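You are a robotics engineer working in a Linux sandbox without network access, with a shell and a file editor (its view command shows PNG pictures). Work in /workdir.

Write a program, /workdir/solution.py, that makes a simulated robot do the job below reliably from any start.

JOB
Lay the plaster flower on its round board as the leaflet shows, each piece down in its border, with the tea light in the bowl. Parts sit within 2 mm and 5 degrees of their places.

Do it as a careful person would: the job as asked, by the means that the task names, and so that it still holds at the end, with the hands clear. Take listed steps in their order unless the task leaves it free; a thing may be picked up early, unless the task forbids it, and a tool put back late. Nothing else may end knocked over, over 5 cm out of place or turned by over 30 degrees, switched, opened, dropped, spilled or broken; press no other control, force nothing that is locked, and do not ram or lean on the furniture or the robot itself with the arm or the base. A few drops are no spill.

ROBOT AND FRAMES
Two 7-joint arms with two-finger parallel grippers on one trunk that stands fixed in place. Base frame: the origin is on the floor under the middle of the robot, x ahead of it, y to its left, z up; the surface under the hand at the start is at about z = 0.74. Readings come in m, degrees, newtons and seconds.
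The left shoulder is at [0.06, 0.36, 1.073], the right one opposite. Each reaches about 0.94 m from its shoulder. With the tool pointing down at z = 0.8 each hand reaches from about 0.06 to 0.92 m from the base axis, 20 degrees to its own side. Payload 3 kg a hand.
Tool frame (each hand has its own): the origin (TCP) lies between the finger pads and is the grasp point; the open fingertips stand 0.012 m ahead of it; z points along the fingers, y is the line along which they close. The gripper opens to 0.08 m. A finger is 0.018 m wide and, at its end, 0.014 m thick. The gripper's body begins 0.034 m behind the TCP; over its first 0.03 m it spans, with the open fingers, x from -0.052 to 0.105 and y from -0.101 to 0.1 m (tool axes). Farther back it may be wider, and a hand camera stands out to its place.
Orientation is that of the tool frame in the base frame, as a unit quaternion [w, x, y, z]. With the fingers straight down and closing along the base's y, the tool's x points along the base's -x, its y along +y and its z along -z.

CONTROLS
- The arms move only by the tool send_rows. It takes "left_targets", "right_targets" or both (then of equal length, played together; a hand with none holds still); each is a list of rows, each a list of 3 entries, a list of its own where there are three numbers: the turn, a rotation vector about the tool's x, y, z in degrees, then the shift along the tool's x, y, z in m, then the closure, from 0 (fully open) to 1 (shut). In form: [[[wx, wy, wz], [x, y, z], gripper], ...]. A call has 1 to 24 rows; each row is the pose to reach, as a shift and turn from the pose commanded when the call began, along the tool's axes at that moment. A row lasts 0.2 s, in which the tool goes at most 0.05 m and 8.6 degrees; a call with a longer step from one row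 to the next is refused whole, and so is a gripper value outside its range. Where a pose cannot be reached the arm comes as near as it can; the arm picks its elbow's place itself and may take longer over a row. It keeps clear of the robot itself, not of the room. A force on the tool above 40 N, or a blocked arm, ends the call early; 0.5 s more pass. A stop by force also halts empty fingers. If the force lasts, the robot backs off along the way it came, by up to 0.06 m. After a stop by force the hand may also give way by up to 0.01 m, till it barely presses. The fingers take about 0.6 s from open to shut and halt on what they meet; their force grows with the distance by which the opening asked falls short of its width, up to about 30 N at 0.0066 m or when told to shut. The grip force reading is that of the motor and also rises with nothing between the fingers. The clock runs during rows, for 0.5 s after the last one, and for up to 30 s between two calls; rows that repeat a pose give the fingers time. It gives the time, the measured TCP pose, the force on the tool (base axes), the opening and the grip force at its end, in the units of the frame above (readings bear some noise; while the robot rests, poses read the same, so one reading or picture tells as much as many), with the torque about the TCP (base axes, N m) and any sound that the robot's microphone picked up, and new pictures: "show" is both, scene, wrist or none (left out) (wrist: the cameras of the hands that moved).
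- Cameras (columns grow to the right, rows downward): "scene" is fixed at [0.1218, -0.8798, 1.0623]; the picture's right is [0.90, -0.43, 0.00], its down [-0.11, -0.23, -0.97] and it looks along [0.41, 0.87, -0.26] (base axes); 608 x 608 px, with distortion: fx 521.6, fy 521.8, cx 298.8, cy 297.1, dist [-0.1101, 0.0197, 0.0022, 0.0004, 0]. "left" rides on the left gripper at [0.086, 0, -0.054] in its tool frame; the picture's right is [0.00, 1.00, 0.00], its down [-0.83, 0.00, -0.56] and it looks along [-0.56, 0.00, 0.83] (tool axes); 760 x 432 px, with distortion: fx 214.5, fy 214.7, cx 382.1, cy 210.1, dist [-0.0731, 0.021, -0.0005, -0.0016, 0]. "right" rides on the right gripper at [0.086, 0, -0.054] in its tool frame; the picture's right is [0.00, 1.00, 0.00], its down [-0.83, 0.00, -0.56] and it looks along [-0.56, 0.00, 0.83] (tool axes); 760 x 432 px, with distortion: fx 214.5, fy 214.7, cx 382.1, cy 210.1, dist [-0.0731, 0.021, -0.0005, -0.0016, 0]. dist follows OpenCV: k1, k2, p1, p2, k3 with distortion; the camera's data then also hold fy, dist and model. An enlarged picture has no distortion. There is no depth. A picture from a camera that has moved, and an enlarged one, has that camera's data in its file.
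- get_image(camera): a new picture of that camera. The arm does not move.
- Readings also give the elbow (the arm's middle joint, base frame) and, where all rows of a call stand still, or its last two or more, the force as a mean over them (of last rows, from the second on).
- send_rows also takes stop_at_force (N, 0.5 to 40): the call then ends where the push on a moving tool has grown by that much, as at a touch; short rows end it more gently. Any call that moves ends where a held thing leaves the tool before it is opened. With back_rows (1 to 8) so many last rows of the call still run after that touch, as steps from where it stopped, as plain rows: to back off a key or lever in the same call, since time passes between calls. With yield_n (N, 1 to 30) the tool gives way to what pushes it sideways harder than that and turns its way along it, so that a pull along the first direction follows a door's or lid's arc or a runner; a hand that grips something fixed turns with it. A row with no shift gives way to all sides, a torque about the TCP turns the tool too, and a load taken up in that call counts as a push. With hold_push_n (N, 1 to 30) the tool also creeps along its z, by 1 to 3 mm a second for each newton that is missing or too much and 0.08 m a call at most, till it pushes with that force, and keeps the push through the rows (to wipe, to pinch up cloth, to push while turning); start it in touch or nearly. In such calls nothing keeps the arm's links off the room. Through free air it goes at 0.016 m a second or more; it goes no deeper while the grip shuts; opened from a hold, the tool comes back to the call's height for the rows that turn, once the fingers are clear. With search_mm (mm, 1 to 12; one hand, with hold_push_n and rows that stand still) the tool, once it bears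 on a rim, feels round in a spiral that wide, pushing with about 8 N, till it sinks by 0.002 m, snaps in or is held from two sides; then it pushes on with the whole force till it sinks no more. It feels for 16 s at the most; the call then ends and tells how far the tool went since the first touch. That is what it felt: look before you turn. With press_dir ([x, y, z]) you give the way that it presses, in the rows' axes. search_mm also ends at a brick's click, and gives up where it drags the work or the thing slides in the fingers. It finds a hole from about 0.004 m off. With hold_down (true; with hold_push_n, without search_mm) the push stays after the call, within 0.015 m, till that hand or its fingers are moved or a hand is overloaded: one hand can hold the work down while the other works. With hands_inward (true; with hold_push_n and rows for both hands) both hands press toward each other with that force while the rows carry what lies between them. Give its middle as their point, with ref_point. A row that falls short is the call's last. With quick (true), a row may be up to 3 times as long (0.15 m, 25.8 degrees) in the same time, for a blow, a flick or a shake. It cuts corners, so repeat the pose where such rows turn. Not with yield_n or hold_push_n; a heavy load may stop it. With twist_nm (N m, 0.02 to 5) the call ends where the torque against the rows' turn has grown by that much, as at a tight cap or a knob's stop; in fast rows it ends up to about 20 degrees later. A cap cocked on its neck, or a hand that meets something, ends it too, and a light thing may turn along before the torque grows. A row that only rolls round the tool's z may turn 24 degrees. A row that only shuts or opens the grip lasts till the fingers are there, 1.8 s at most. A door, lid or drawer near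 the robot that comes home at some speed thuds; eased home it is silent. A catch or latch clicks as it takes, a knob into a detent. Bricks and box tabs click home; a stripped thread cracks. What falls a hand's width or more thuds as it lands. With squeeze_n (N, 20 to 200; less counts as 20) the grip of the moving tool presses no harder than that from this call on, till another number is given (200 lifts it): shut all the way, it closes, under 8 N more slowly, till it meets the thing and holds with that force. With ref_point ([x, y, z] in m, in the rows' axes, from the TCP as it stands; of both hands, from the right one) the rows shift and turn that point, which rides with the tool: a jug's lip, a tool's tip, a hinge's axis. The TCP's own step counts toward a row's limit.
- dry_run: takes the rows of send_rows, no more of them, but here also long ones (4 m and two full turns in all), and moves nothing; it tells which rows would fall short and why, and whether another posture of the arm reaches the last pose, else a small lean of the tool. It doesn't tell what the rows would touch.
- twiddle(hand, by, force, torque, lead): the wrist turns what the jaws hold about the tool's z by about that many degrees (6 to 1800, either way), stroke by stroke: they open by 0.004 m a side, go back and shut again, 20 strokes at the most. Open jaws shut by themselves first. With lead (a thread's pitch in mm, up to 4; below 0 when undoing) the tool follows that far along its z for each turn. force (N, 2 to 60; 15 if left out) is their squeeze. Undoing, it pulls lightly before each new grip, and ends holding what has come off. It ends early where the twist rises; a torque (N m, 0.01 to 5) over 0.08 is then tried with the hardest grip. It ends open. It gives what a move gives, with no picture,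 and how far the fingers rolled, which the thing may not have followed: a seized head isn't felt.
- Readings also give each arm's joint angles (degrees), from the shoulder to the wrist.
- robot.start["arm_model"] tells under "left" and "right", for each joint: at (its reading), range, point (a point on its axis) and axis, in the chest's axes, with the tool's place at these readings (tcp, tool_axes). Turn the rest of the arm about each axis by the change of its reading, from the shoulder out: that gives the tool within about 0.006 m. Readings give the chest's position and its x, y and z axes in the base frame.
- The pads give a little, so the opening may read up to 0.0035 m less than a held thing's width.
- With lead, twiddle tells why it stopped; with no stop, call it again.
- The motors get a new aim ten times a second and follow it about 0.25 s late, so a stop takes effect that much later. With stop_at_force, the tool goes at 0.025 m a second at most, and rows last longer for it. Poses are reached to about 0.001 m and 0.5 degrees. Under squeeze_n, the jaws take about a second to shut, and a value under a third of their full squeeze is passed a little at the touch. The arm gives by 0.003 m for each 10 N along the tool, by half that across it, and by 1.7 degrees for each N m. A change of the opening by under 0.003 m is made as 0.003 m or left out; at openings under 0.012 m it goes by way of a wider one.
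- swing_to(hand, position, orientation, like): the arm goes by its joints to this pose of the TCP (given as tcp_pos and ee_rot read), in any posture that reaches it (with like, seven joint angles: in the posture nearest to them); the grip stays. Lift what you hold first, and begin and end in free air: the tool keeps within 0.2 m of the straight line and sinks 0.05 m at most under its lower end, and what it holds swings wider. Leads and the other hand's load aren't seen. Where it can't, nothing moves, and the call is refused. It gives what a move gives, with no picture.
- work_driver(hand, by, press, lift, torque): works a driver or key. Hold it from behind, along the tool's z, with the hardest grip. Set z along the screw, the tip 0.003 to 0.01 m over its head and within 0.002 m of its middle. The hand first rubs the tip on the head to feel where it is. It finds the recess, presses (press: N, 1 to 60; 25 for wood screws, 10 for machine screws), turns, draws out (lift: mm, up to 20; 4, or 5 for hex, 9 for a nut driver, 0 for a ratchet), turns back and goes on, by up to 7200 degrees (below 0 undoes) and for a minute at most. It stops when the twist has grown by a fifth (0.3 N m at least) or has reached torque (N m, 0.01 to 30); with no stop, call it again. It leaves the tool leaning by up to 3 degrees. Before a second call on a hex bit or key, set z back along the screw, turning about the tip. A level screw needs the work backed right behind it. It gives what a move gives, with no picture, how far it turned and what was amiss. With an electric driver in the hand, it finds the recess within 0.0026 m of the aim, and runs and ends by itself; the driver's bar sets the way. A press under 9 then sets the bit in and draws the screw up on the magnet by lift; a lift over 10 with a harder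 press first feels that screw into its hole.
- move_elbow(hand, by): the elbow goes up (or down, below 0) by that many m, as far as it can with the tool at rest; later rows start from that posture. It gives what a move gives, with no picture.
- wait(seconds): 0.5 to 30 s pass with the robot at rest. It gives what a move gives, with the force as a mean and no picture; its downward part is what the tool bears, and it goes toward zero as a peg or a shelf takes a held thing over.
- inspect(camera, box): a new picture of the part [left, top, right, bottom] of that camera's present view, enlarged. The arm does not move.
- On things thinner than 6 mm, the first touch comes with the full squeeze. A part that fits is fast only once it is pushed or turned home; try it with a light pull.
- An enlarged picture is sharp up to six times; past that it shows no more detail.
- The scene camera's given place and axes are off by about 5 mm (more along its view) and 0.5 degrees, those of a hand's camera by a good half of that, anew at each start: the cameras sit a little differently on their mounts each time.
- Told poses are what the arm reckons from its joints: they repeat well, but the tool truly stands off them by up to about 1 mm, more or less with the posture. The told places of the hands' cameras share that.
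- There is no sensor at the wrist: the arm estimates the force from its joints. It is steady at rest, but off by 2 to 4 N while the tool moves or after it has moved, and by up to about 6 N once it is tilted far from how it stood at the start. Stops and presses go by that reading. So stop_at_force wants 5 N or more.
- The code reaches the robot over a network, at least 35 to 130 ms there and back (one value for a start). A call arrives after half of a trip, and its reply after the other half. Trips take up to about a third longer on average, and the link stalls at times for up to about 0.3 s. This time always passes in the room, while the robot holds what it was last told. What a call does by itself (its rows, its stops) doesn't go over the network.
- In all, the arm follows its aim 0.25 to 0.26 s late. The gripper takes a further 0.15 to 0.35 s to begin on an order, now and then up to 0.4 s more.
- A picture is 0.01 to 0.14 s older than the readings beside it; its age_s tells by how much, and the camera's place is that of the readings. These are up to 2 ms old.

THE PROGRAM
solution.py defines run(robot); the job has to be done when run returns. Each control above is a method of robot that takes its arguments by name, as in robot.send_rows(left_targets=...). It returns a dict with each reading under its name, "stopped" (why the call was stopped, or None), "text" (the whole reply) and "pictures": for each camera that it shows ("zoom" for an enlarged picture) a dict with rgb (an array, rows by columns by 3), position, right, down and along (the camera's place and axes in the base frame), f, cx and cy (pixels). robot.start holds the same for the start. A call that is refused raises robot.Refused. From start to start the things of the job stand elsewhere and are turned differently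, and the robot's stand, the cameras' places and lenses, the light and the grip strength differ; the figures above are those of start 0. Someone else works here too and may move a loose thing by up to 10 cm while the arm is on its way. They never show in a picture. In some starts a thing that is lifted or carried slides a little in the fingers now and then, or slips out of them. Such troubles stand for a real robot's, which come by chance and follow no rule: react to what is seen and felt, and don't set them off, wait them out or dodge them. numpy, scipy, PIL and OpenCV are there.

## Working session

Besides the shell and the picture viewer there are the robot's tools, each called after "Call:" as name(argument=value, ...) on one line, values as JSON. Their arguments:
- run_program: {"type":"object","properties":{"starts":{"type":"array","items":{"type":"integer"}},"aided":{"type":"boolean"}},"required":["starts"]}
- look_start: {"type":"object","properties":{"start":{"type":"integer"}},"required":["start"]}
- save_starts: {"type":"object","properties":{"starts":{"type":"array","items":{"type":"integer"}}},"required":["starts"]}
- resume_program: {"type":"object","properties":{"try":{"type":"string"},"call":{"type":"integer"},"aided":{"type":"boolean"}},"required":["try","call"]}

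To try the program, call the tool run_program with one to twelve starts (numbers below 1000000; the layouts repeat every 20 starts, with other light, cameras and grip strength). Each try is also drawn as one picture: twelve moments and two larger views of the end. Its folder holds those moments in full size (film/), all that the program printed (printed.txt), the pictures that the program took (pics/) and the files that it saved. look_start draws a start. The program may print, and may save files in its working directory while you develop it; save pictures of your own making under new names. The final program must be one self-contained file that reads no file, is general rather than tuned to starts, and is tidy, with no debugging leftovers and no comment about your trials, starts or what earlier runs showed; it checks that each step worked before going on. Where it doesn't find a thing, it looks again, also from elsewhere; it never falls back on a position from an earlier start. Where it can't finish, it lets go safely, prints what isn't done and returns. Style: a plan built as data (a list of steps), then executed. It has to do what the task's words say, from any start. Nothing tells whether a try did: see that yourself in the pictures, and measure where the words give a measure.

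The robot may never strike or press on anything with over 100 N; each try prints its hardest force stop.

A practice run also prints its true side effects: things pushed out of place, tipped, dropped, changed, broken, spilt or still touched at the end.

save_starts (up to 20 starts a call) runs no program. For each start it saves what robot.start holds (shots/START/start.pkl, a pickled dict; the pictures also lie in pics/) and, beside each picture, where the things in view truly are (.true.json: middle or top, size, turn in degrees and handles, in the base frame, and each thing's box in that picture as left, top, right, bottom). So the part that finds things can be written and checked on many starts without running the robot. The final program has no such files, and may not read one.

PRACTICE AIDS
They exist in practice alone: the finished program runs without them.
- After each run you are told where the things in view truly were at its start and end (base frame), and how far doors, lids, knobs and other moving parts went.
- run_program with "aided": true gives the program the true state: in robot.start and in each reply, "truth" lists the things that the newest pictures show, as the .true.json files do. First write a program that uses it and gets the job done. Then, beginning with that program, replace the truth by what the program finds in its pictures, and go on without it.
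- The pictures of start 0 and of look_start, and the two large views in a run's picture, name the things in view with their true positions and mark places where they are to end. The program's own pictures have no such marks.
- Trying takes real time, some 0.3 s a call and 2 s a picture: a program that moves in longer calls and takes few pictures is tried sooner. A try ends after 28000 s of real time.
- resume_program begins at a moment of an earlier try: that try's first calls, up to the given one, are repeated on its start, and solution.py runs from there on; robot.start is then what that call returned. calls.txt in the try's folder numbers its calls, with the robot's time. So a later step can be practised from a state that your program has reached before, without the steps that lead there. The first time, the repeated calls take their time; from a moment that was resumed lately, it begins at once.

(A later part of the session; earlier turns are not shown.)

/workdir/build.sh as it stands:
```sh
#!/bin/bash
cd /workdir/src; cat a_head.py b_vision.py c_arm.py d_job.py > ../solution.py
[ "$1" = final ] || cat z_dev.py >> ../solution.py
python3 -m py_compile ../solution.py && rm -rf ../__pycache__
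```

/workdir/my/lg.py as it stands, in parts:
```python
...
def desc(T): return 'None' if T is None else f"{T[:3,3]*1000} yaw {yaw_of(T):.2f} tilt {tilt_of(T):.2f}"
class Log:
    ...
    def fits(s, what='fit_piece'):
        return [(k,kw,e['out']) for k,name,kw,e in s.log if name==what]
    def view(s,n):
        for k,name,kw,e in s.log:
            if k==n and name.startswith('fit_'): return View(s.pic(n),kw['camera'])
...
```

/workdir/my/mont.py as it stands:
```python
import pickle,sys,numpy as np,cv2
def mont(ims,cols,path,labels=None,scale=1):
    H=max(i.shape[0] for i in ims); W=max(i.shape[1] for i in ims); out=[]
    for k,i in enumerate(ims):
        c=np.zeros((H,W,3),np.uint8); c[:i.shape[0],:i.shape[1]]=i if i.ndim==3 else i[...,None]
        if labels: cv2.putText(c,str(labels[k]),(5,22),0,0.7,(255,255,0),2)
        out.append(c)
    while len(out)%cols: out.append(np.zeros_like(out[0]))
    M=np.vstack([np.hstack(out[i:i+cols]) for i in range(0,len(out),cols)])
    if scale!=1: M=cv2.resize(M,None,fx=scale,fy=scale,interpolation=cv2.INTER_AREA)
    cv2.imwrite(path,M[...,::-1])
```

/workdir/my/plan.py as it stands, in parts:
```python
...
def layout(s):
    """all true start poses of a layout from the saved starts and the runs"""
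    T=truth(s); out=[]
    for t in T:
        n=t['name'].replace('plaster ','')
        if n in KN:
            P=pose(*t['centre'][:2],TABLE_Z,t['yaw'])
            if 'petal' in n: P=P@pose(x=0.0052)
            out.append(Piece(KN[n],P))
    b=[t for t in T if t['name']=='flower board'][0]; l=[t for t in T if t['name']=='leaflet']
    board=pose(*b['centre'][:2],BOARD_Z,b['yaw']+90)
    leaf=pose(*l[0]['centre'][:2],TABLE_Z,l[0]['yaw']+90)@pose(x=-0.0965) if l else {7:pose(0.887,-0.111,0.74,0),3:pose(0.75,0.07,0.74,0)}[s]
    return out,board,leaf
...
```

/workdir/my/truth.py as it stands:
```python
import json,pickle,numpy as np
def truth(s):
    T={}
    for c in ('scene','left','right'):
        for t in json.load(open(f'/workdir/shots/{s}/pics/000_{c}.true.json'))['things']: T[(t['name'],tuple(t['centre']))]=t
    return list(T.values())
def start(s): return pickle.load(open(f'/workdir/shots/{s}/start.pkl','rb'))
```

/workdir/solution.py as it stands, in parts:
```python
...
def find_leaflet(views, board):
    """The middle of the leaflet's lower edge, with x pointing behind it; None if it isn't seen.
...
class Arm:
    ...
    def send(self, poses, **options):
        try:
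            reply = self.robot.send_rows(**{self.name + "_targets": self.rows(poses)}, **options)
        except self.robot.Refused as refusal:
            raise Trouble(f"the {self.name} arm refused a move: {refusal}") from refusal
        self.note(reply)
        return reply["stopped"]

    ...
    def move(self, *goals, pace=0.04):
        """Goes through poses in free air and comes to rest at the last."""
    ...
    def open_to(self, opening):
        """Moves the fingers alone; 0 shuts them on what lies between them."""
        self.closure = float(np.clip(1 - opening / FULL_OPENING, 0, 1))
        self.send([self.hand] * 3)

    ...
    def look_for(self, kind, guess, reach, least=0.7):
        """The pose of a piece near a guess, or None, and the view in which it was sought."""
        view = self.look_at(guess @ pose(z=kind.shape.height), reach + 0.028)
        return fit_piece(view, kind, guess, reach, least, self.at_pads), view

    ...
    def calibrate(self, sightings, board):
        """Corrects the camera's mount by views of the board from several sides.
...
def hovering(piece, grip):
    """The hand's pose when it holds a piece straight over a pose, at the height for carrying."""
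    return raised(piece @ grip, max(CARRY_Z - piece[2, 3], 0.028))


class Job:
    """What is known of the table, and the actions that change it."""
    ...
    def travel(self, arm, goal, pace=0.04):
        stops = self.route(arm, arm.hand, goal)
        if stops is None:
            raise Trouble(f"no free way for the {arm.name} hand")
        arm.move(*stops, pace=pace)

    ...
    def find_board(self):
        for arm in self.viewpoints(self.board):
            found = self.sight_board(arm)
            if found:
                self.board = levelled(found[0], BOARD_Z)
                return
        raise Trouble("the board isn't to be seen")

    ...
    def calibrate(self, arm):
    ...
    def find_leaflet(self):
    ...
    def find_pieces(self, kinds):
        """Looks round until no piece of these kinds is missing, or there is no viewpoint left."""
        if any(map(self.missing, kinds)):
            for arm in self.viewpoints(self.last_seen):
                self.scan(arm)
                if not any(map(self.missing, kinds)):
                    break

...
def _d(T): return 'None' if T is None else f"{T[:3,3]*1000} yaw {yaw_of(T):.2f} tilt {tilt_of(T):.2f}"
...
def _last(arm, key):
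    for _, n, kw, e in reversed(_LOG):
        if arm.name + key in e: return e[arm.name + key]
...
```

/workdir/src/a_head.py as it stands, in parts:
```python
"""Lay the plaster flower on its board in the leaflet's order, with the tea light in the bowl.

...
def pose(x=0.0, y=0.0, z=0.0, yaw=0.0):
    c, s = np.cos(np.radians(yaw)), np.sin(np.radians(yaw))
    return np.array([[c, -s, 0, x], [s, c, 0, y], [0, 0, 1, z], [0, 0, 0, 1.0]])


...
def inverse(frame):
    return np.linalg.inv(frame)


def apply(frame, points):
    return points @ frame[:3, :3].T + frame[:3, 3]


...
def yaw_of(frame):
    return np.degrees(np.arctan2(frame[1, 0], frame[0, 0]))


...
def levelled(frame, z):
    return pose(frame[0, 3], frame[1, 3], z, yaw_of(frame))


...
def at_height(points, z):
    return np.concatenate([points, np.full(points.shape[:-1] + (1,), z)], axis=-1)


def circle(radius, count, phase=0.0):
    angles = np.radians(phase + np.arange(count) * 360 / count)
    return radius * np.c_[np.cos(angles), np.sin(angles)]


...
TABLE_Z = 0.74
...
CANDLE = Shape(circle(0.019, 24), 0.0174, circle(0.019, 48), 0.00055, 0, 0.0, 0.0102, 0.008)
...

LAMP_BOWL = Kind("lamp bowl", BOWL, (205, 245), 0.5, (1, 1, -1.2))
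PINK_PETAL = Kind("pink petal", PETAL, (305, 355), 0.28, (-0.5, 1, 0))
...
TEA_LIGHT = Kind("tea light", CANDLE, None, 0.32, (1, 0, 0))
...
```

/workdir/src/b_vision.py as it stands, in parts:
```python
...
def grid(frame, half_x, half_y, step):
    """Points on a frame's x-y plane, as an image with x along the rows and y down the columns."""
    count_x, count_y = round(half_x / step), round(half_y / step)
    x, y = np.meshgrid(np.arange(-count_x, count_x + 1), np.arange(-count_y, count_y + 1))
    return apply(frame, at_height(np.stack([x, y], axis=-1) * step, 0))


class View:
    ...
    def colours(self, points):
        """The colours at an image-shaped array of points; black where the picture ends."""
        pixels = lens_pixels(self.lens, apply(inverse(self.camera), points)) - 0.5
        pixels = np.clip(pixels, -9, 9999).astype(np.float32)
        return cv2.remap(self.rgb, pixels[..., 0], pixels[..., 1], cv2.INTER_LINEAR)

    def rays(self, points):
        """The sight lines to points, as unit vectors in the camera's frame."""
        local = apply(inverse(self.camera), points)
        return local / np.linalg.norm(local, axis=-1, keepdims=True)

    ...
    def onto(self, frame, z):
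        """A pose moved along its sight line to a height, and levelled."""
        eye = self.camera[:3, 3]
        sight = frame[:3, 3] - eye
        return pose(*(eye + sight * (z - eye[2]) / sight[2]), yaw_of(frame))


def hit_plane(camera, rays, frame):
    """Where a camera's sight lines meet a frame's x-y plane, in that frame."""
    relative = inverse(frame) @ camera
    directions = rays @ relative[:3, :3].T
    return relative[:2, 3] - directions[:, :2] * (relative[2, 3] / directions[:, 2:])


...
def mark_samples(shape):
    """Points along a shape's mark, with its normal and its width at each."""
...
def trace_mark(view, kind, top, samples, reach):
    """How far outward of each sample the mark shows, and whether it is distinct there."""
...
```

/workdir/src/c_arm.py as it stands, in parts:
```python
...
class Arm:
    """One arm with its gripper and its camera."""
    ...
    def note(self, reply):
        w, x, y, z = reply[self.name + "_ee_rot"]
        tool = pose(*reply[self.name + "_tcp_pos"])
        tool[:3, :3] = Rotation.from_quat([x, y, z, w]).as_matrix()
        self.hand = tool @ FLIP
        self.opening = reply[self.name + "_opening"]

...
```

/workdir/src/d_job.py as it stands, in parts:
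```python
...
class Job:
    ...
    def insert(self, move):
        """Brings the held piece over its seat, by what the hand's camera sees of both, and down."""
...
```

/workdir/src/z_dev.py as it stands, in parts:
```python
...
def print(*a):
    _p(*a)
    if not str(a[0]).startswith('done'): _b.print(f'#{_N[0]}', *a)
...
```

View /workdir/my/m.png

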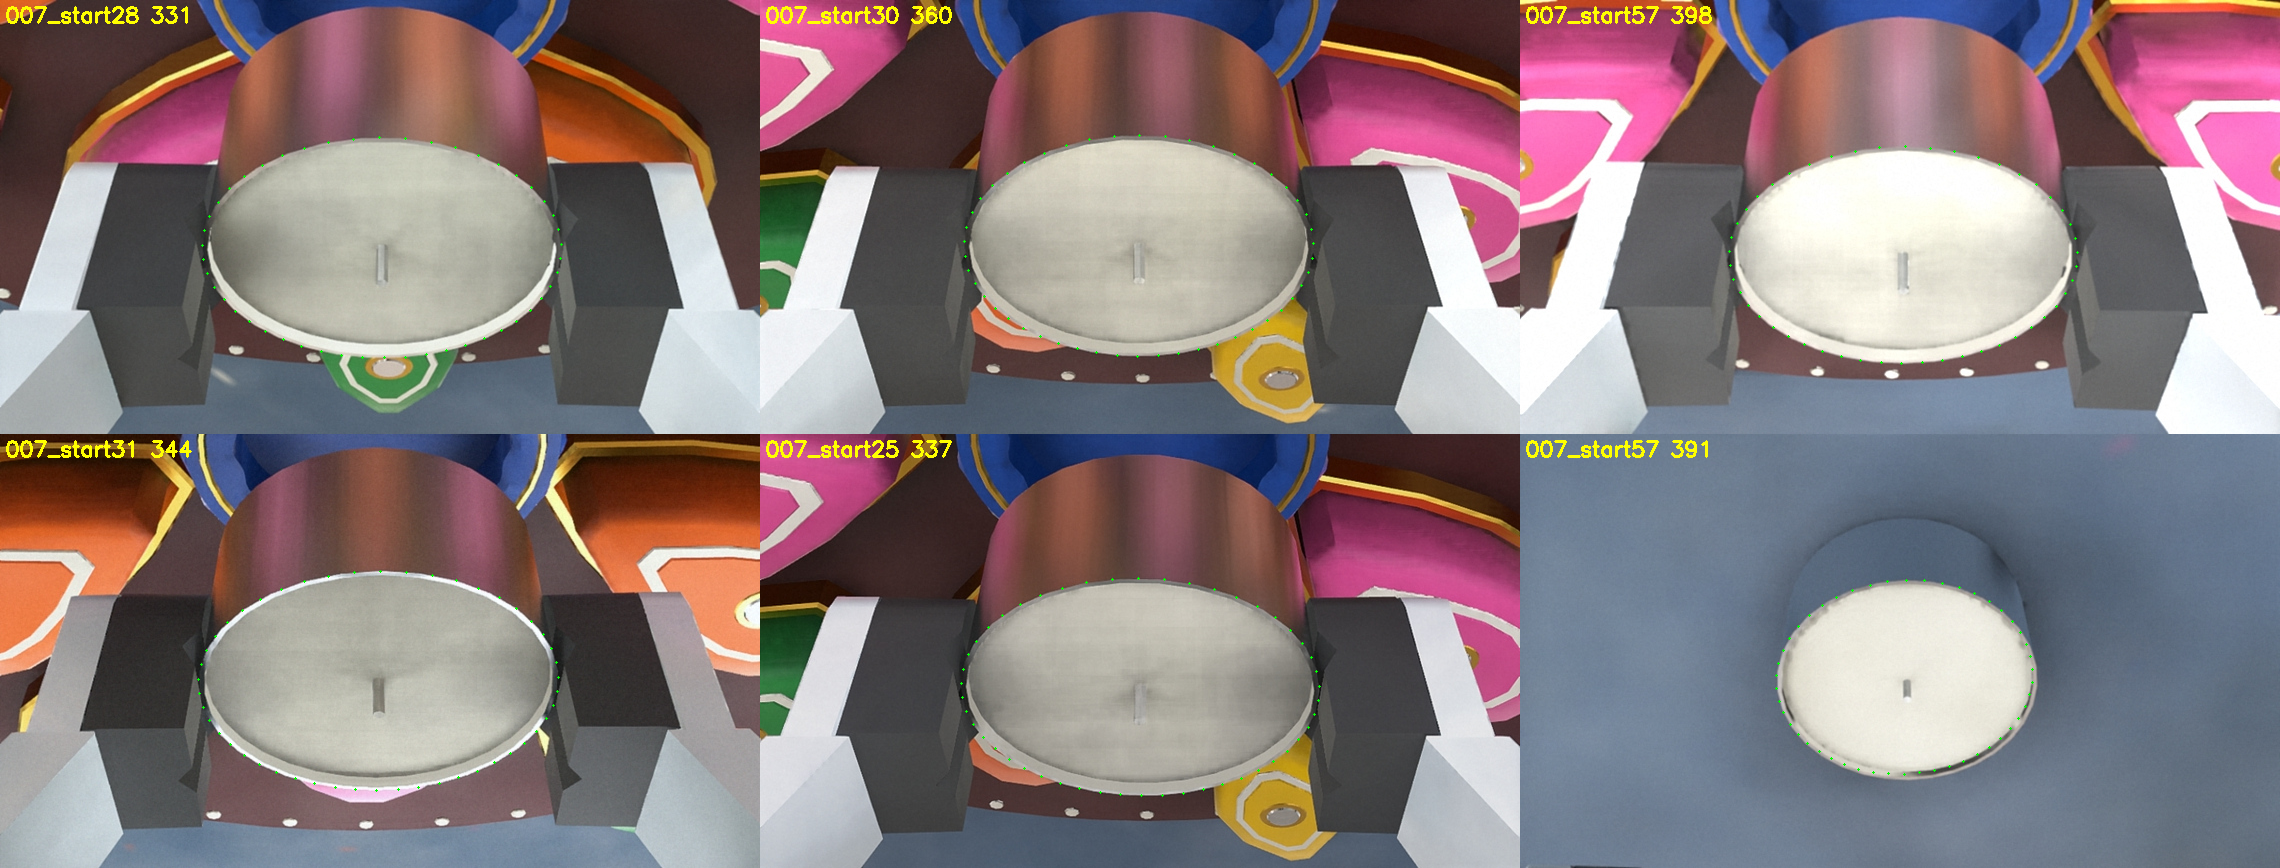

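```bash
cd /workdir && python3 - <<'E'
import sys; sys.path.insert(0,'my')
from truth import *
print(truth(0)[0].keys())
for s in range(20):
    d={}
    for t in truth(s): d.setdefault(t['name'],set()).add(tuple(t['size']))
    print(s,{k.replace('plaster ',''):list(v) for k,v in d.items() if k in('tea light','lamp bowl','flower board','pink plaster petal','green plaster leaf','leaflet')})
E
grep -h -A6 "choose: .* tea light" runs/00[4-7]_*/dev.txt /dev/null | grep open_to | wc -l
for r in runs/00[5-7]_*; do echo $r $(awk '/choose: .* tea light/{f=1} f' $r/dev.txt | grep -E "open_to: 0.0" | head -4 | sed 's/.*-> //' | tr '\n' ';') ' | bowl' $(grep -E "open_to: 0.0" $r/dev.txt | head -1 | sed 's/.*-> //') '| petal' $(grep -E "open_to: 0.0" $r/dev.txt | sed -n 4,7p | sed 's/.*-> //'| tr '\n' ';'); done
```

```text
dict_keys(['name', 'centre', 'size', 'yaw', 'tilt', 'foot_top_z', 'box'])
0 {'flower board': [(0.296, 0.296, 0.018)], 'pink petal': [(0.062, 0.038, 0.018)], 'green leaf': [(0.046, 0.029, 0.018)], 'lamp bowl': [(0.054, 0.054, 0.022)], 'tea light': [(0.038, 0.038, 0.018)], 'leaflet': [(0.42, 0.193, 0.265)]}
1 {'flower board': [(0.296, 0.296, 0.018)], 'pink petal': [(0.062, 0.038, 0.018)], 'green leaf': [(0.046, 0.029, 0.018)], 'lamp bowl': [(0.054, 0.054, 0.022)], 'tea light': [(0.038, 0.038, 0.018)], 'leaflet': [(0.42, 0.193, 0.265)]}
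2 {'flower board': [(0.296, 0.296, 0.018)], 'pink petal': [(0.062, 0.038, 0.018)], 'green leaf': [(0.046, 0.029, 0.018)], 'lamp bowl': [(0.054, 0.054, 0.022)], 'tea light': [(0.038, 0.038, 0.018)], 'leaflet': [(0.42, 0.193, 0.265)]}
3 {'flower board': [(0.296, 0.296, 0.018)], 'pink petal': [(0.062, 0.038, 0.018)], 'green leaf': [(0.046, 0.029, 0.018)], 'lamp bowl': [(0.054, 0.054, 0.022)], 'tea light': [(0.038, 0.038, 0.018)]}
4 {'flower board': [(0.296, 0.296, 0.018)], 'pink petal': [(0.062, 0.038, 0.018)], 'green leaf': [(0.046, 0.029, 0.018)], 'lamp bowl': [(0.054, 0.054, 0.022)], 'tea light': [(0.038, 0.038, 0.018)], 'leaflet': [(0.42, 0.193, 0.265)]}
5 {'flower board': [(0.296, 0.296, 0.018)], 'pink petal': [(0.062, 0.038, 0.018)], 'green leaf': [(0.046, 0.029, 0.018)], 'lamp bowl': [(0.054, 0.054, 0.022)], 'tea light': [(0.038, 0.038, 0.018)], 'leaflet': [(0.42, 0.193, 0.265)]}
6 {'flower board': [(0.296, 0.296, 0.018)], 'pink petal': [(0.062, 0.038, 0.018)], 'green leaf': [(0.046, 0.029, 0.018)], 'lamp bowl': [(0.054, 0.054, 0.022)], 'tea light': [(0.038, 0.038, 0.018)], 'leaflet': [(0.42, 0.193, 0.265)]}
7 {'flower board': [(0.296, 0.296, 0.018)], 'pink petal': [(0.062, 0.038, 0.018)], 'green leaf': [(0.046, 0.029, 0.018)], 'lamp bowl': [(0.054, 0.054, 0.022)], 'tea light': [(0.038, 0.038, 0.018)]}
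8 {'flower board': [(0.296, 0.296, 0.018)], 'pink petal': [(0.062, 0.038, 0.018)], 'green leaf': [(0.046, 0.029, 0.018)], 'lamp bowl': [(0.054, 0.054, 0.022)], 'tea light': [(0.038, 0.038, 0.018)], 'leaflet': [(0.42, 0.193, 0.265)]}
9 {'flower board': [(0.296, 0.296, 0.018)], 'pink petal': [(0.062, 0.038, 0.018)], 'green leaf': [(0.046, 0.029, 0.018)], 'lamp bowl': [(0.054, 0.054, 0.022)], 'tea light': [(0.038, 0.038, 0.018)], 'leaflet': [(0.42, 0.193, 0.265)]}
10 {'flower board': [(0.296, 0.296, 0.018)], 'pink petal': [(0.062, 0.038, 0.018)], 'green leaf': [(0.046, 0.029, 0.018)], 'lamp bowl': [(0.054, 0.054, 0.022)], 'tea light': [(0.038, 0.038, 0.018)], 'leaflet': [(0.42, 0.193, 0.265)]}
11 {'flower board': [(0.296, 0.296, 0.018)], 'pink petal': [(0.062, 0.038, 0.018)], 'green leaf': [(0.046, 0.029, 0.018)], 'lamp bowl': [(0.054, 0.054, 0.022)], 'tea light': [(0.038, 0.038, 0.018)], 'leaflet': [(0.42, 0.193, 0.265)]}
12 {'flower board': [(0.296, 0.296, 0.018)], 'pink petal': [(0.062, 0.038, 0.018)], 'green leaf': [(0.046, 0.029, 0.018)], 'lamp bowl': [(0.054, 0.054, 0.022)], 'tea light': [(0.038, 0.038, 0.018)], 'leaflet': [(0.42, 0.193, 0.265)]}
13 {'flower board': [(0.296, 0.296, 0.018)], 'pink petal': [(0.062, 0.038, 0.018)], 'green leaf': [(0.046, 0.029, 0.018)], 'lamp bowl': [(0.054, 0.054, 0.022)], 'tea light': [(0.038, 0.038, 0.018)], 'leaflet': [(0.42, 0.193, 0.265)]}
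14 {'flower board': [(0.296, 0.296, 0.018)], 'pink petal': [(0.062, 0.038, 0.018)], 'green leaf': [(0.046, 0.029, 0.018)], 'lamp bowl': [(0.054, 0.054, 0.022)], 'tea light': [(0.038, 0.038, 0.018)], 'leaflet': [(0.42, 0.193, 0.265)]}
15 {'flower board': [(0.296, 0.296, 0.018)], 'pink petal': [(0.062, 0.038, 0.018)], 'green leaf': [(0.046, 0.029, 0.018)], 'lamp bowl': [(0.054, 0.054, 0.022)], 'tea light': [(0.038, 0.038, 0.018)], 'leaflet': [(0.42, 0.193, 0.265)]}
16 {'flower board': [(0.296, 0.296, 0.018)], 'pink petal': [(0.062, 0.038, 0.018)], 'green leaf': [(0.046, 0.029, 0.018)], 'lamp bowl': [(0.054, 0.054, 0.022)], 'tea light': [(0.038, 0.038, 0.018)], 'leaflet': [(0.42, 0.193, 0.265)]}
17 {'flower board': [(0.296, 0.296, 0.018)], 'pink petal': [(0.062, 0.038, 0.018)], 'green leaf': [(0.046, 0.029, 0.018)], 'lamp bowl': [(0.054, 0.054, 0.022)], 'tea light': [(0.038, 0.038, 0.018)], 'leaflet': [(0.42, 0.193, 0.265)]}
18 {'flower board': [(0.296, 0.296, 0.018)], 'pink petal': [(0.062, 0.038, 0.018)], 'green leaf': [(0.046, 0.029, 0.018)], 'lamp bowl': [(0.054, 0.054, 0.022)], 'tea light': [(0.038, 0.038, 0.018)], 'leaflet': [(0.42, 0.193, 0.265)]}
19 {'flower board': [(0.296, 0.296, 0.018)], 'pink petal': [(0.062, 0.038, 0.018)], 'green leaf': [(0.046, 0.029, 0.018)], 'lamp bowl': [(0.054, 0.054, 0.022)], 'tea light': [(0.038, 0.038, 0.018)], 'leaflet': [(0.42, 0.193, 0.265)]}
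50
runs/005_start21 36.4 force 31.5;36.0 force 31.2;36.0 force 30.7;36.0 force 30.7;  | bowl 52.9 force 31.1 | petal 36.7 force 30.6;36.7 force 31.0;36.7 force 31.1;36.7 force 30.5;
runs/005_start22 36.2 force 19.9;36.5 force 20.1;36.2 force 19.6;36.2 force 19.7;  | bowl 53.5 force 19.9 | petal 37.0 force 19.9;37.0 force 19.6;37.0 force 20.2;37.0 force 19.8;
runs/005_start23 35.6 force 41.9;35.6 force 42.0;35.6 force 42.2;35.6 force 42.1;  | bowl 53.1 force 42.2 | petal 36.6 force 41.6;36.6 force 42.3;36.6 force 41.7;36.6 force 42.2;
runs/006_start24 36.0 force 38.1;  | bowl 52.9 force 37.9 | petal 36.6 force 37.8;36.6 force 38.2;36.6 force 37.4;60.6 force 37.9;
runs/006_start26 35.4 force 42.0;  | bowl 53.0 force 42.8 | petal 36.7 force 43.1;36.4 force 43.5;36.4 force 42.7;36.4 force 43.1;
runs/006_start27  | bowl 52.8 force 37.7 | petal 36.7 force 37.0;36.7 force 38.1;36.7 force 38.2;36.7 force 37.9;
runs/006_start29 36.3 force 34.5;  | bowl 53.0 force 35.6 | petal 36.7 force 35.2;36.6 force 35.0;36.7 force 34.8;36.7 force 35.0;
runs/006_start36 35.9 force 42.0;  | bowl 53.0 force 42.3 | petal 36.7 force 42.2;36.7 force 41.8;36.7 force 42.1;36.7 force 42.1;
runs/006_start37 36.3 force 28.2;  | bowl 53.2 force 29.2 | petal 60.7 force 28.8;36.7 force 28.7;36.7 force 28.8;36.7 force 28.7;
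runs/007_start25 36.2 force 44.0;  | bowl 52.9 force 43.5 | petal 36.5 force 43.5;36.5 force 44.0;36.5 force 43.7;36.5 force 44.5;
runs/007_start28 34.9 force 41.2;35.0 force 42.3;34.3 force 44.4;34.3 force 44.5;  | bowl 52.9 force 43.6 | petal 36.6 force 44.0;36.6 force 44.4;36.6 force 44.8;36.6 force 43.9;
runs/007_start30 35.0 force 29.9;34.7 force 29.1;34.0 force 31.2;33.8 force 32.5;  | bowl 52.9 force 31.7 | petal 36.8 force 31.8;36.8 force 32.1;36.8 force 31.5;36.8 force 31.6;
runs/007_start31 36.0 force 38.4;  | bowl 53.3 force 38.8 | petal 36.7 force 38.8;36.7 force 38.6;36.7 force 39.0;36.7 force 38.4;
runs/007_start47 36.0 force 29.7;  | bowl 53.2 force 29.4 | petal 36.8 force 29.6;36.8 force 30.0;36.8 force 29.9;36.8 force 30.1;
runs/007_start57 34.4 force 41.0;34.2 force 41.2;34.2 force 40.9;34.2 force 41.3;  | bowl 53.2 force 40.6 | petal 36.7 force 41.3;36.7 force 40.7;60.5 force 41.4;36.7 force 40.7;
```

```bash
cd /workdir && cat > my/t9.py <<'E'
import sys,glob,os; sys.path.insert(0,'/workdir/my')
from lg import *
for d in sorted(glob.glob('/workdir/runs/00[6-9]_*')):
    run=os.path.basename(d); L=Log(run); n=0; last=None
    F=[(k,kw,out) for k,kw,out in L.fits() if kw['kind']=='tea light']
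    for i,(k,kw,out) in enumerate(F):
        if kw['reach']==0.012 and out is not None: last=(k,out)
        if kw['reach']==0.008 and out is not None and last is not None:
            # hand at closing
            hands=[e for kk,name,kw2,e in L.log if name=='send_rows' and last[0]<kk<k]
            arm='left' if 'left_targets' in [kw2 for kk,name,kw2,e in L.log if name=='send_rows' and last[0]<kk<k][0] else 'right'
            class A: name=arm
            a=A(); Arm.note(a,hands[2]); H0=a.hand
            v=L.view(k); top=kw['hand']@inverse(H0)@pose(*H0[:2,3],TABLE_Z+CANDLE.height,yaw_of(H0))
            pts,nr,w=S=mark_samples(CANDLE); ftop=out@pose(z=CANDLE.height)
            o,dist=trace_mark(v,TEA_LIGHT,ftop,S,0.001); rays=v.rays(apply(ftop,at_height(pts+o[:,None]*nr,0)))
            P=hit_plane(v.camera,rays,top)[dist]*1000
            r=least_squares(lambda x:(np.hypot((P[:,0]-x[0])/x[2],(P[:,1]-x[1])/x[3])-1)*19,[0,0,19,19],loss='cauchy',f_scale=0.1)
            print(run,k,'opening %.1f'%(kw['opening']*1000),'centre',r.x[:2],'diam x,y',2*r.x[2:],'med res %.3f'%np.median(abs(r.fun)),'grip z %.1f'%((H0[2,3]-TABLE_Z)*1000), 'hand yaw %.0f'%yaw_of(H0))
            last=None; n+=1
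            if n>=4: break
E
python3 my/t9.py
```

```text
006_start24 345 opening 36.0 centre [-0.  -0.1] diam x,y [38.41 37.67] med res 0.046 grip z 22.6 hand yaw 30
006_start26 334 opening 35.4 centre [0.55 0.04] diam x,y [38.34 37.23] med res 0.043 grip z 22.4 hand yaw 30
006_start29 326 opening 36.3 centre [-0.   -0.03] diam x,y [38.16 37.59] med res 0.040 grip z 22.2 hand yaw 60
006_start36 326 opening 35.9 centre [ 2.01 -0.18] diam x,y [38.16 37.47] med res 0.026 grip z 22.6 hand yaw 60
006_start37 379 opening 36.3 centre [0.47 0.02] diam x,y [38.11 37.64] med res 0.048 grip z 21.7 hand yaw 60
007_start25 337 opening 36.2 centre [ 1.08 -0.03] diam x,y [38.41 37.75] med res 0.033 grip z 22.2 hand yaw 60
007_start28 331 opening 34.9 centre [0.06 0.14] diam x,y [38.24 36.49] med res 0.049 grip z 22.1 hand yaw 30
007_start28 359 opening 34.2 centre [ 0.12 -0.11] diam x,y [38.08 35.76] med res 0.119 grip z 22.0 hand yaw 60
007_start28 408 opening 34.0 centre [-2.02  0.07] diam x,y [38.87 36.28] med res 0.044 grip z 18.3 hand yaw 60
007_start28 459 opening 34.4 centre [-1.74  0.35] diam x,y [38.75 36.3 ] med res 0.084 grip z 18.7 hand yaw 60
007_start30 360 opening 35.0 centre [ 0.39 -0.02] diam x,y [38.32 36.32] med res 0.084 grip z 22.6 hand yaw 60
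007_start30 407 opening 33.8 centre [-0.77  0.02] diam x,y [37.59 34.79] med res 0.183 grip z 21.8 hand yaw 61
007_start30 458 opening 33.8 centre [-3.4  -0.05] diam x,y [38.22 35.34] med res 0.093 grip z 16.1 hand yaw 60
007_start31 344 opening 36.0 centre [0.99 0.05] diam x,y [38.6  37.93] med res 0.038 grip z 23.0 hand yaw -90
007_start47 358 opening 36.0 centre [-1.61 -0.01] diam x,y [38.26 37.73] med res 0.044 grip z 24.2 hand yaw 150
007_start57 398 opening 34.2 centre [1.77 0.52] diam x,y [38.61 35.86] med res 0.033 grip z 22.6 hand yaw 60
007_start57 445 opening 34.2 centre [-2.51  0.69] diam x,y [38.36 35.58] med res 0.114 grip z 18.7 hand yaw 60
007_start57 494 opening 34.2 centre [-1.93  0.81] diam x,y [37.88 35.25] med res 0.183 grip z 18.9 hand yaw 60
007_start57 543 opening 33.9 centre [-0.92  0.09] diam x,y [37.33 35.29] med res 0.226 grip z 22.0 hand yaw 60
```

```bash
cd /workdir && cat > my/t10.py <<'E'
import sys,glob,os; sys.path.insert(0,'/workdir/my')
from lg import *
ims=[];lab=[]
for run in ('007_start28','007_start30','007_start57','007_start25'):
    L=Log(run); n=0
    for k,kw,out in L.fits():
        if kw['kind']=='tea light' and kw['reach']==0.012 and out is not None:
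            v=L.view(k); top=v.onto(out@pose(z=CANDLE.height),TABLE_Z+CANDLE.height); top=levelled(top@pose(yaw=yaw_of(kw['hand'])-yaw_of(top)),top[2,3])
            pts,nr,w=S=mark_samples(CANDLE); ftop=out@pose(z=CANDLE.height)
            o,dist=trace_mark(v,TEA_LIGHT,ftop,S,0.0012); rays=v.rays(apply(ftop,at_height(pts+o[:,None]*nr,0)))
            P=hit_plane(v.camera,rays,top)[dist]*1000
            def f(x):
                Q=P-x[:2]; a=np.arctan2(Q[:,1],Q[:,0]); return np.hypot(*Q.T)-(x[2]+x[3]*np.cos(2*a)+x[4]*np.sin(2*a))
            r=least_squares(f,[0,0,19,0,0],loss='cauchy',f_scale=0.1)
            print(run,k,desc(out),'mean diam %.2f oval %.2f'%(2*r.x[2],4*np.hypot(*r.x[3:])),'med res %.3f'%np.median(abs(r.fun)))
            if n<3:
                rgb=v.colours(grid(top,0.024,0.024,0.0001)); im=(np.clip(rgb,0,1)*255).astype(np.uint8).copy()
                for p in circle(0.019,60): cv2.circle(im,tuple(int(round(c)) for c in p/0.0001+240),1,(255,0,0),-1)
                ims.append(im); lab.append(f'{run[4:]} {k}')
            n+=1
mont(ims,5,'/workdir/my/m.png',lab,0.8)
E
python3 my/t10.py
```

```text
007_start28 324 [ 723.   -419.4   740.23] yaw 0.00 tilt 0.07 mean diam 38.02 oval 0.05 med res 0.028
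007_start28 352 [ 469.63 -255.17  738.04] yaw -0.06 tilt 1.78 mean diam 37.57 oval 1.11 med res 0.029
007_start28 401 [ 470.2  -258.43  736.03] yaw 0.11 tilt 3.20 mean diam 37.34 oval 1.71 med res 0.023
007_start28 452 [ 469.65 -256.56  736.48] yaw 0.15 tilt 3.14 mean diam 37.40 oval 1.72 med res 0.023
007_start28 501 [ 470.58 -256.8   736.9 ] yaw 0.14 tilt 2.98 mean diam 37.28 oval 1.66 med res 0.026
007_start28 529 [ 468.18 -255.05  737.19] yaw 0.10 tilt 3.19 mean diam 37.23 oval 1.78 med res 0.026
007_start28 578 [ 468.13 -257.2   737.43] yaw 0.05 tilt 3.46 mean diam 37.09 oval 1.99 med res 0.023
007_start28 606 [ 469.2  -258.33  738.15] yaw -0.06 tilt 3.46 mean diam 37.09 oval 2.03 med res 0.030
007_start28 650 [ 468.12 -258.36  738.41] yaw -0.11 tilt 3.51 mean diam 36.95 oval 2.05 med res 0.026
007_start28 686 [ 468.97 -259.19  738.17] yaw -0.16 tilt 3.41 mean diam 36.81 oval 2.02 med res 0.027
007_start30 353 [ 428.29 -285.99  740.78] yaw -0.00 tilt 0.19 mean diam 38.17 oval 0.11 med res 0.021
007_start30 400 [ 428.01 -175.77  737.56] yaw 0.09 tilt 2.67 mean diam 37.38 oval 1.45 med res 0.021
007_start30 448 [ 421.37 -174.66  736.5 ] yaw -0.43 tilt 4.54 mean diam 36.77 oval 2.32 med res 0.023
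007_start30 451 [ 424.3  -172.54  733.87] yaw -0.35 tilt 4.36 mean diam 36.76 oval 2.32 med res 0.024
007_start57 391 [ 702.29 -334.48  738.78] yaw 0.02 tilt 2.40 mean diam 37.17 oval 1.45 med res 0.088
007_start57 438 [ 716.69 -152.44  735.65] yaw 0.16 tilt 3.65 mean diam 37.16 oval 1.92 med res 0.022
007_start57 487 [ 716.97 -152.27  736.27] yaw 0.18 tilt 3.47 mean diam 37.11 oval 1.82 med res 0.030
007_start57 536 [ 714.95 -153.49  736.84] yaw 0.12 tilt 3.65 mean diam 37.06 oval 1.97 med res 0.019
007_start57 577 [ 740.35 -138.4   734.2 ] yaw 0.07 tilt 4.40 mean diam 36.86 oval 2.23 med res 0.023
007_start57 580 [ 740.79 -143.59  739.29] yaw 0.23 tilt 3.93 mean diam 36.80 oval 2.33 med res 0.029
007_start57 616 [ 742.3  -138.02  737.13] yaw 0.00 tilt 3.76 mean diam 36.46 oval 1.84 med res 0.025
007_start57 664 [ 735.83 -140.53  736.17] yaw -0.14 tilt 3.81 mean diam 35.72 oval 2.10 med res 0.053
007_start57 667 [ 740.67 -136.31  734.36] yaw 0.01 tilt 2.63 mean diam 36.10 oval 1.49 med res 0.022
007_start25 330 [ 380.98 -359.17  740.23] yaw -0.00 tilt 0.03 mean diam 38.02 oval 0.02 med res 0.025
```

View /workdir/my/m.png

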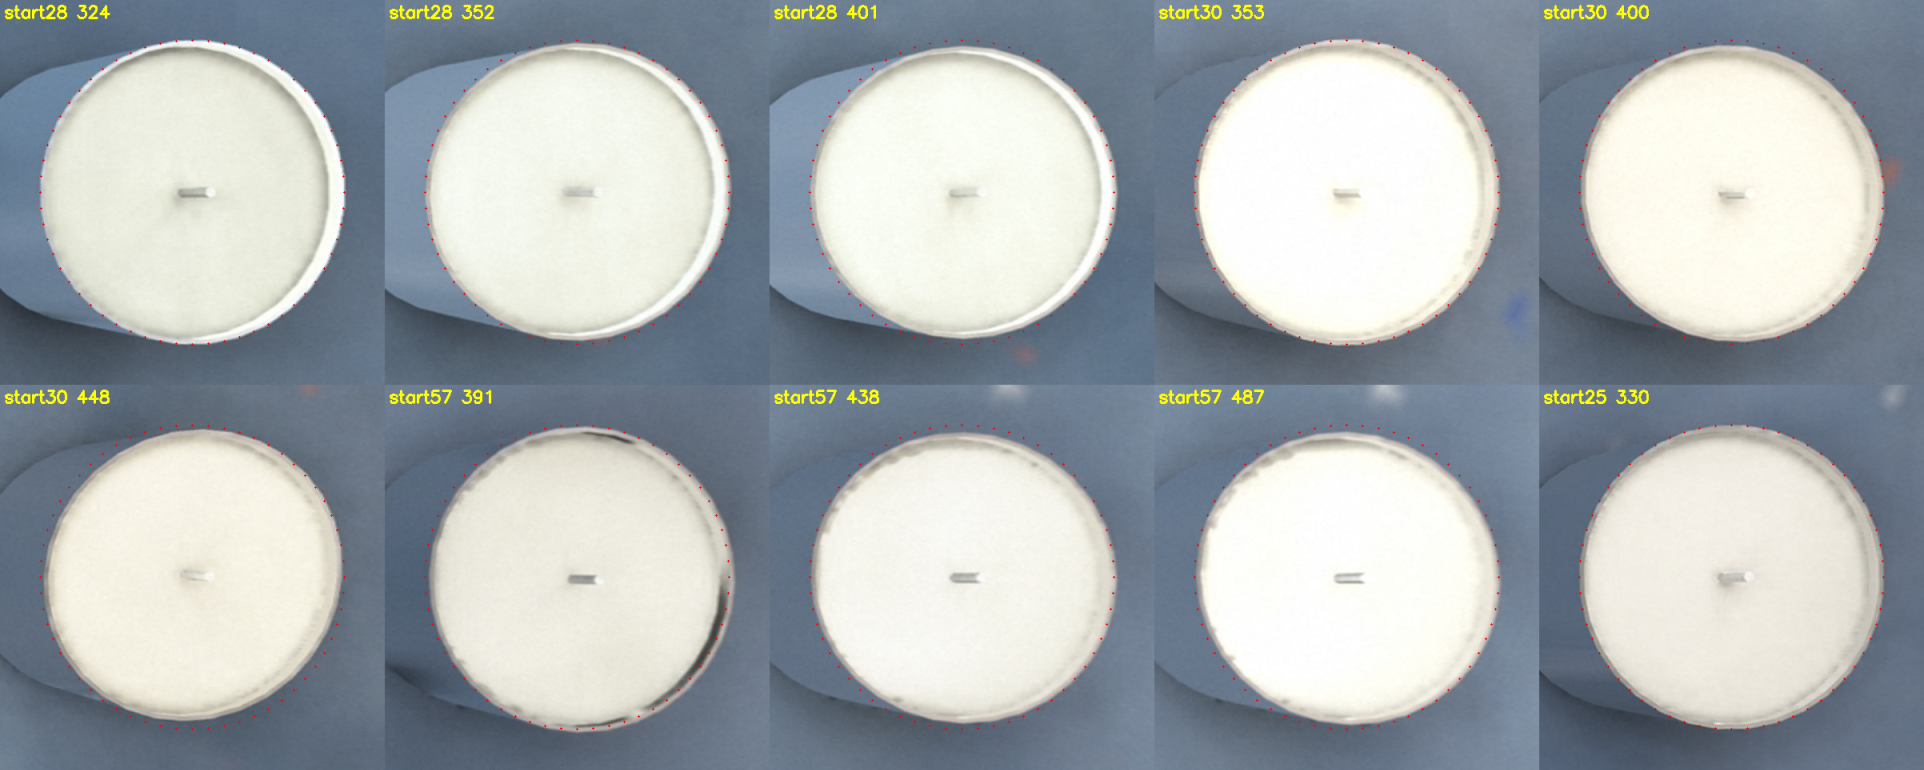

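```bash
cd /workdir && cat > my/exp1.py <<'E'

def _oval(arm, guess):
    out, v = arm.look_for(TEA_LIGHT, guess, 0.012)
    if out is None: return None, 'none'
    top=v.onto(out@pose(z=CANDLE.height),TABLE_Z+CANDLE.height)
    pts,nr,w=S=mark_samples(CANDLE); ftop=out@pose(z=CANDLE.height)
    o,dist=trace_mark(v,TEA_LIGHT,ftop,S,0.0012); rays=v.rays(apply(ftop,at_height(pts+o[:,None]*nr,0)))
    P=hit_plane(v.camera,rays,top)[dist]*1000
    def f(x):
        Q=P-x[:2]; a=np.arctan2(Q[:,1],Q[:,0]); return np.hypot(*Q.T)-(x[2]+x[3]*np.cos(2*a)+x[4]*np.sin(2*a))
    r=least_squares(f,[0,0,19,0,0],loss='cauchy',f_scale=0.1)
    return top@pose(z=-CANDLE.height), 'mean diam %.2f oval %.2f'%(2*r.x[2],4*np.hypot(*r.x[3:]))
def _run(robot):
    job = Job(robot)
    job.find_board(); job.find_leaflet(); arm = job.arms[1]; job.calibrate(arm); job.find_pieces([TEA_LIGHT])
    piece = [p for p in job.loose if p.kind is TEA_LIGHT][0]
    at = levelled(piece.pose, TABLE_Z); at = pose(*at[:3,3], 0)
    grip = pose(0, 0, 0.0222, 0)
    arm.closure = 1 - 0.05 / 0.08
    job.travel(arm, hovering(at, grip))
    for asked in (37.6, 37.2, 36.8, 36.3, 0, None):
        found, txt = _oval(arm, at); at = pose(*found[:3,3], 0); print('on table', txt)
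        if asked is None: break
        arm.move(at @ grip, pace=0.008)
        arm.closure = 1 - asked / 80; arm.send([arm.hand] * 3, squeeze_n=20)
        o1 = arm.opening; f1 = _last(arm, '_gripper_force')
        try:
            arm.move(hovering(at, grip), pace=0.012)
            arm.move(pose(x=-0.1) @ hovering(at, grip), pace=0.03); arm.move(hovering(at, grip), pace=0.03)
        except Trouble as t: print('trouble', t)
        found, _ = arm.look_for(TEA_LIGHT, arm.hand @ inverse(grip), 0.008)
        print(f'asked {asked}: opening {o1*1000:.1f} force {f1} later {arm.opening*1000:.1f} {_last(arm, "_gripper_force")} grip', _d(None if found is None else inverse(found) @ arm.hand))
        arm.move(at @ grip, pace=0.008); arm.open_to(0.05); arm.move(hovering(at, grip), pace=0.012)
E
./build.sh && cat my/exp1.py >> solution.py
```

```text
(no output)
```

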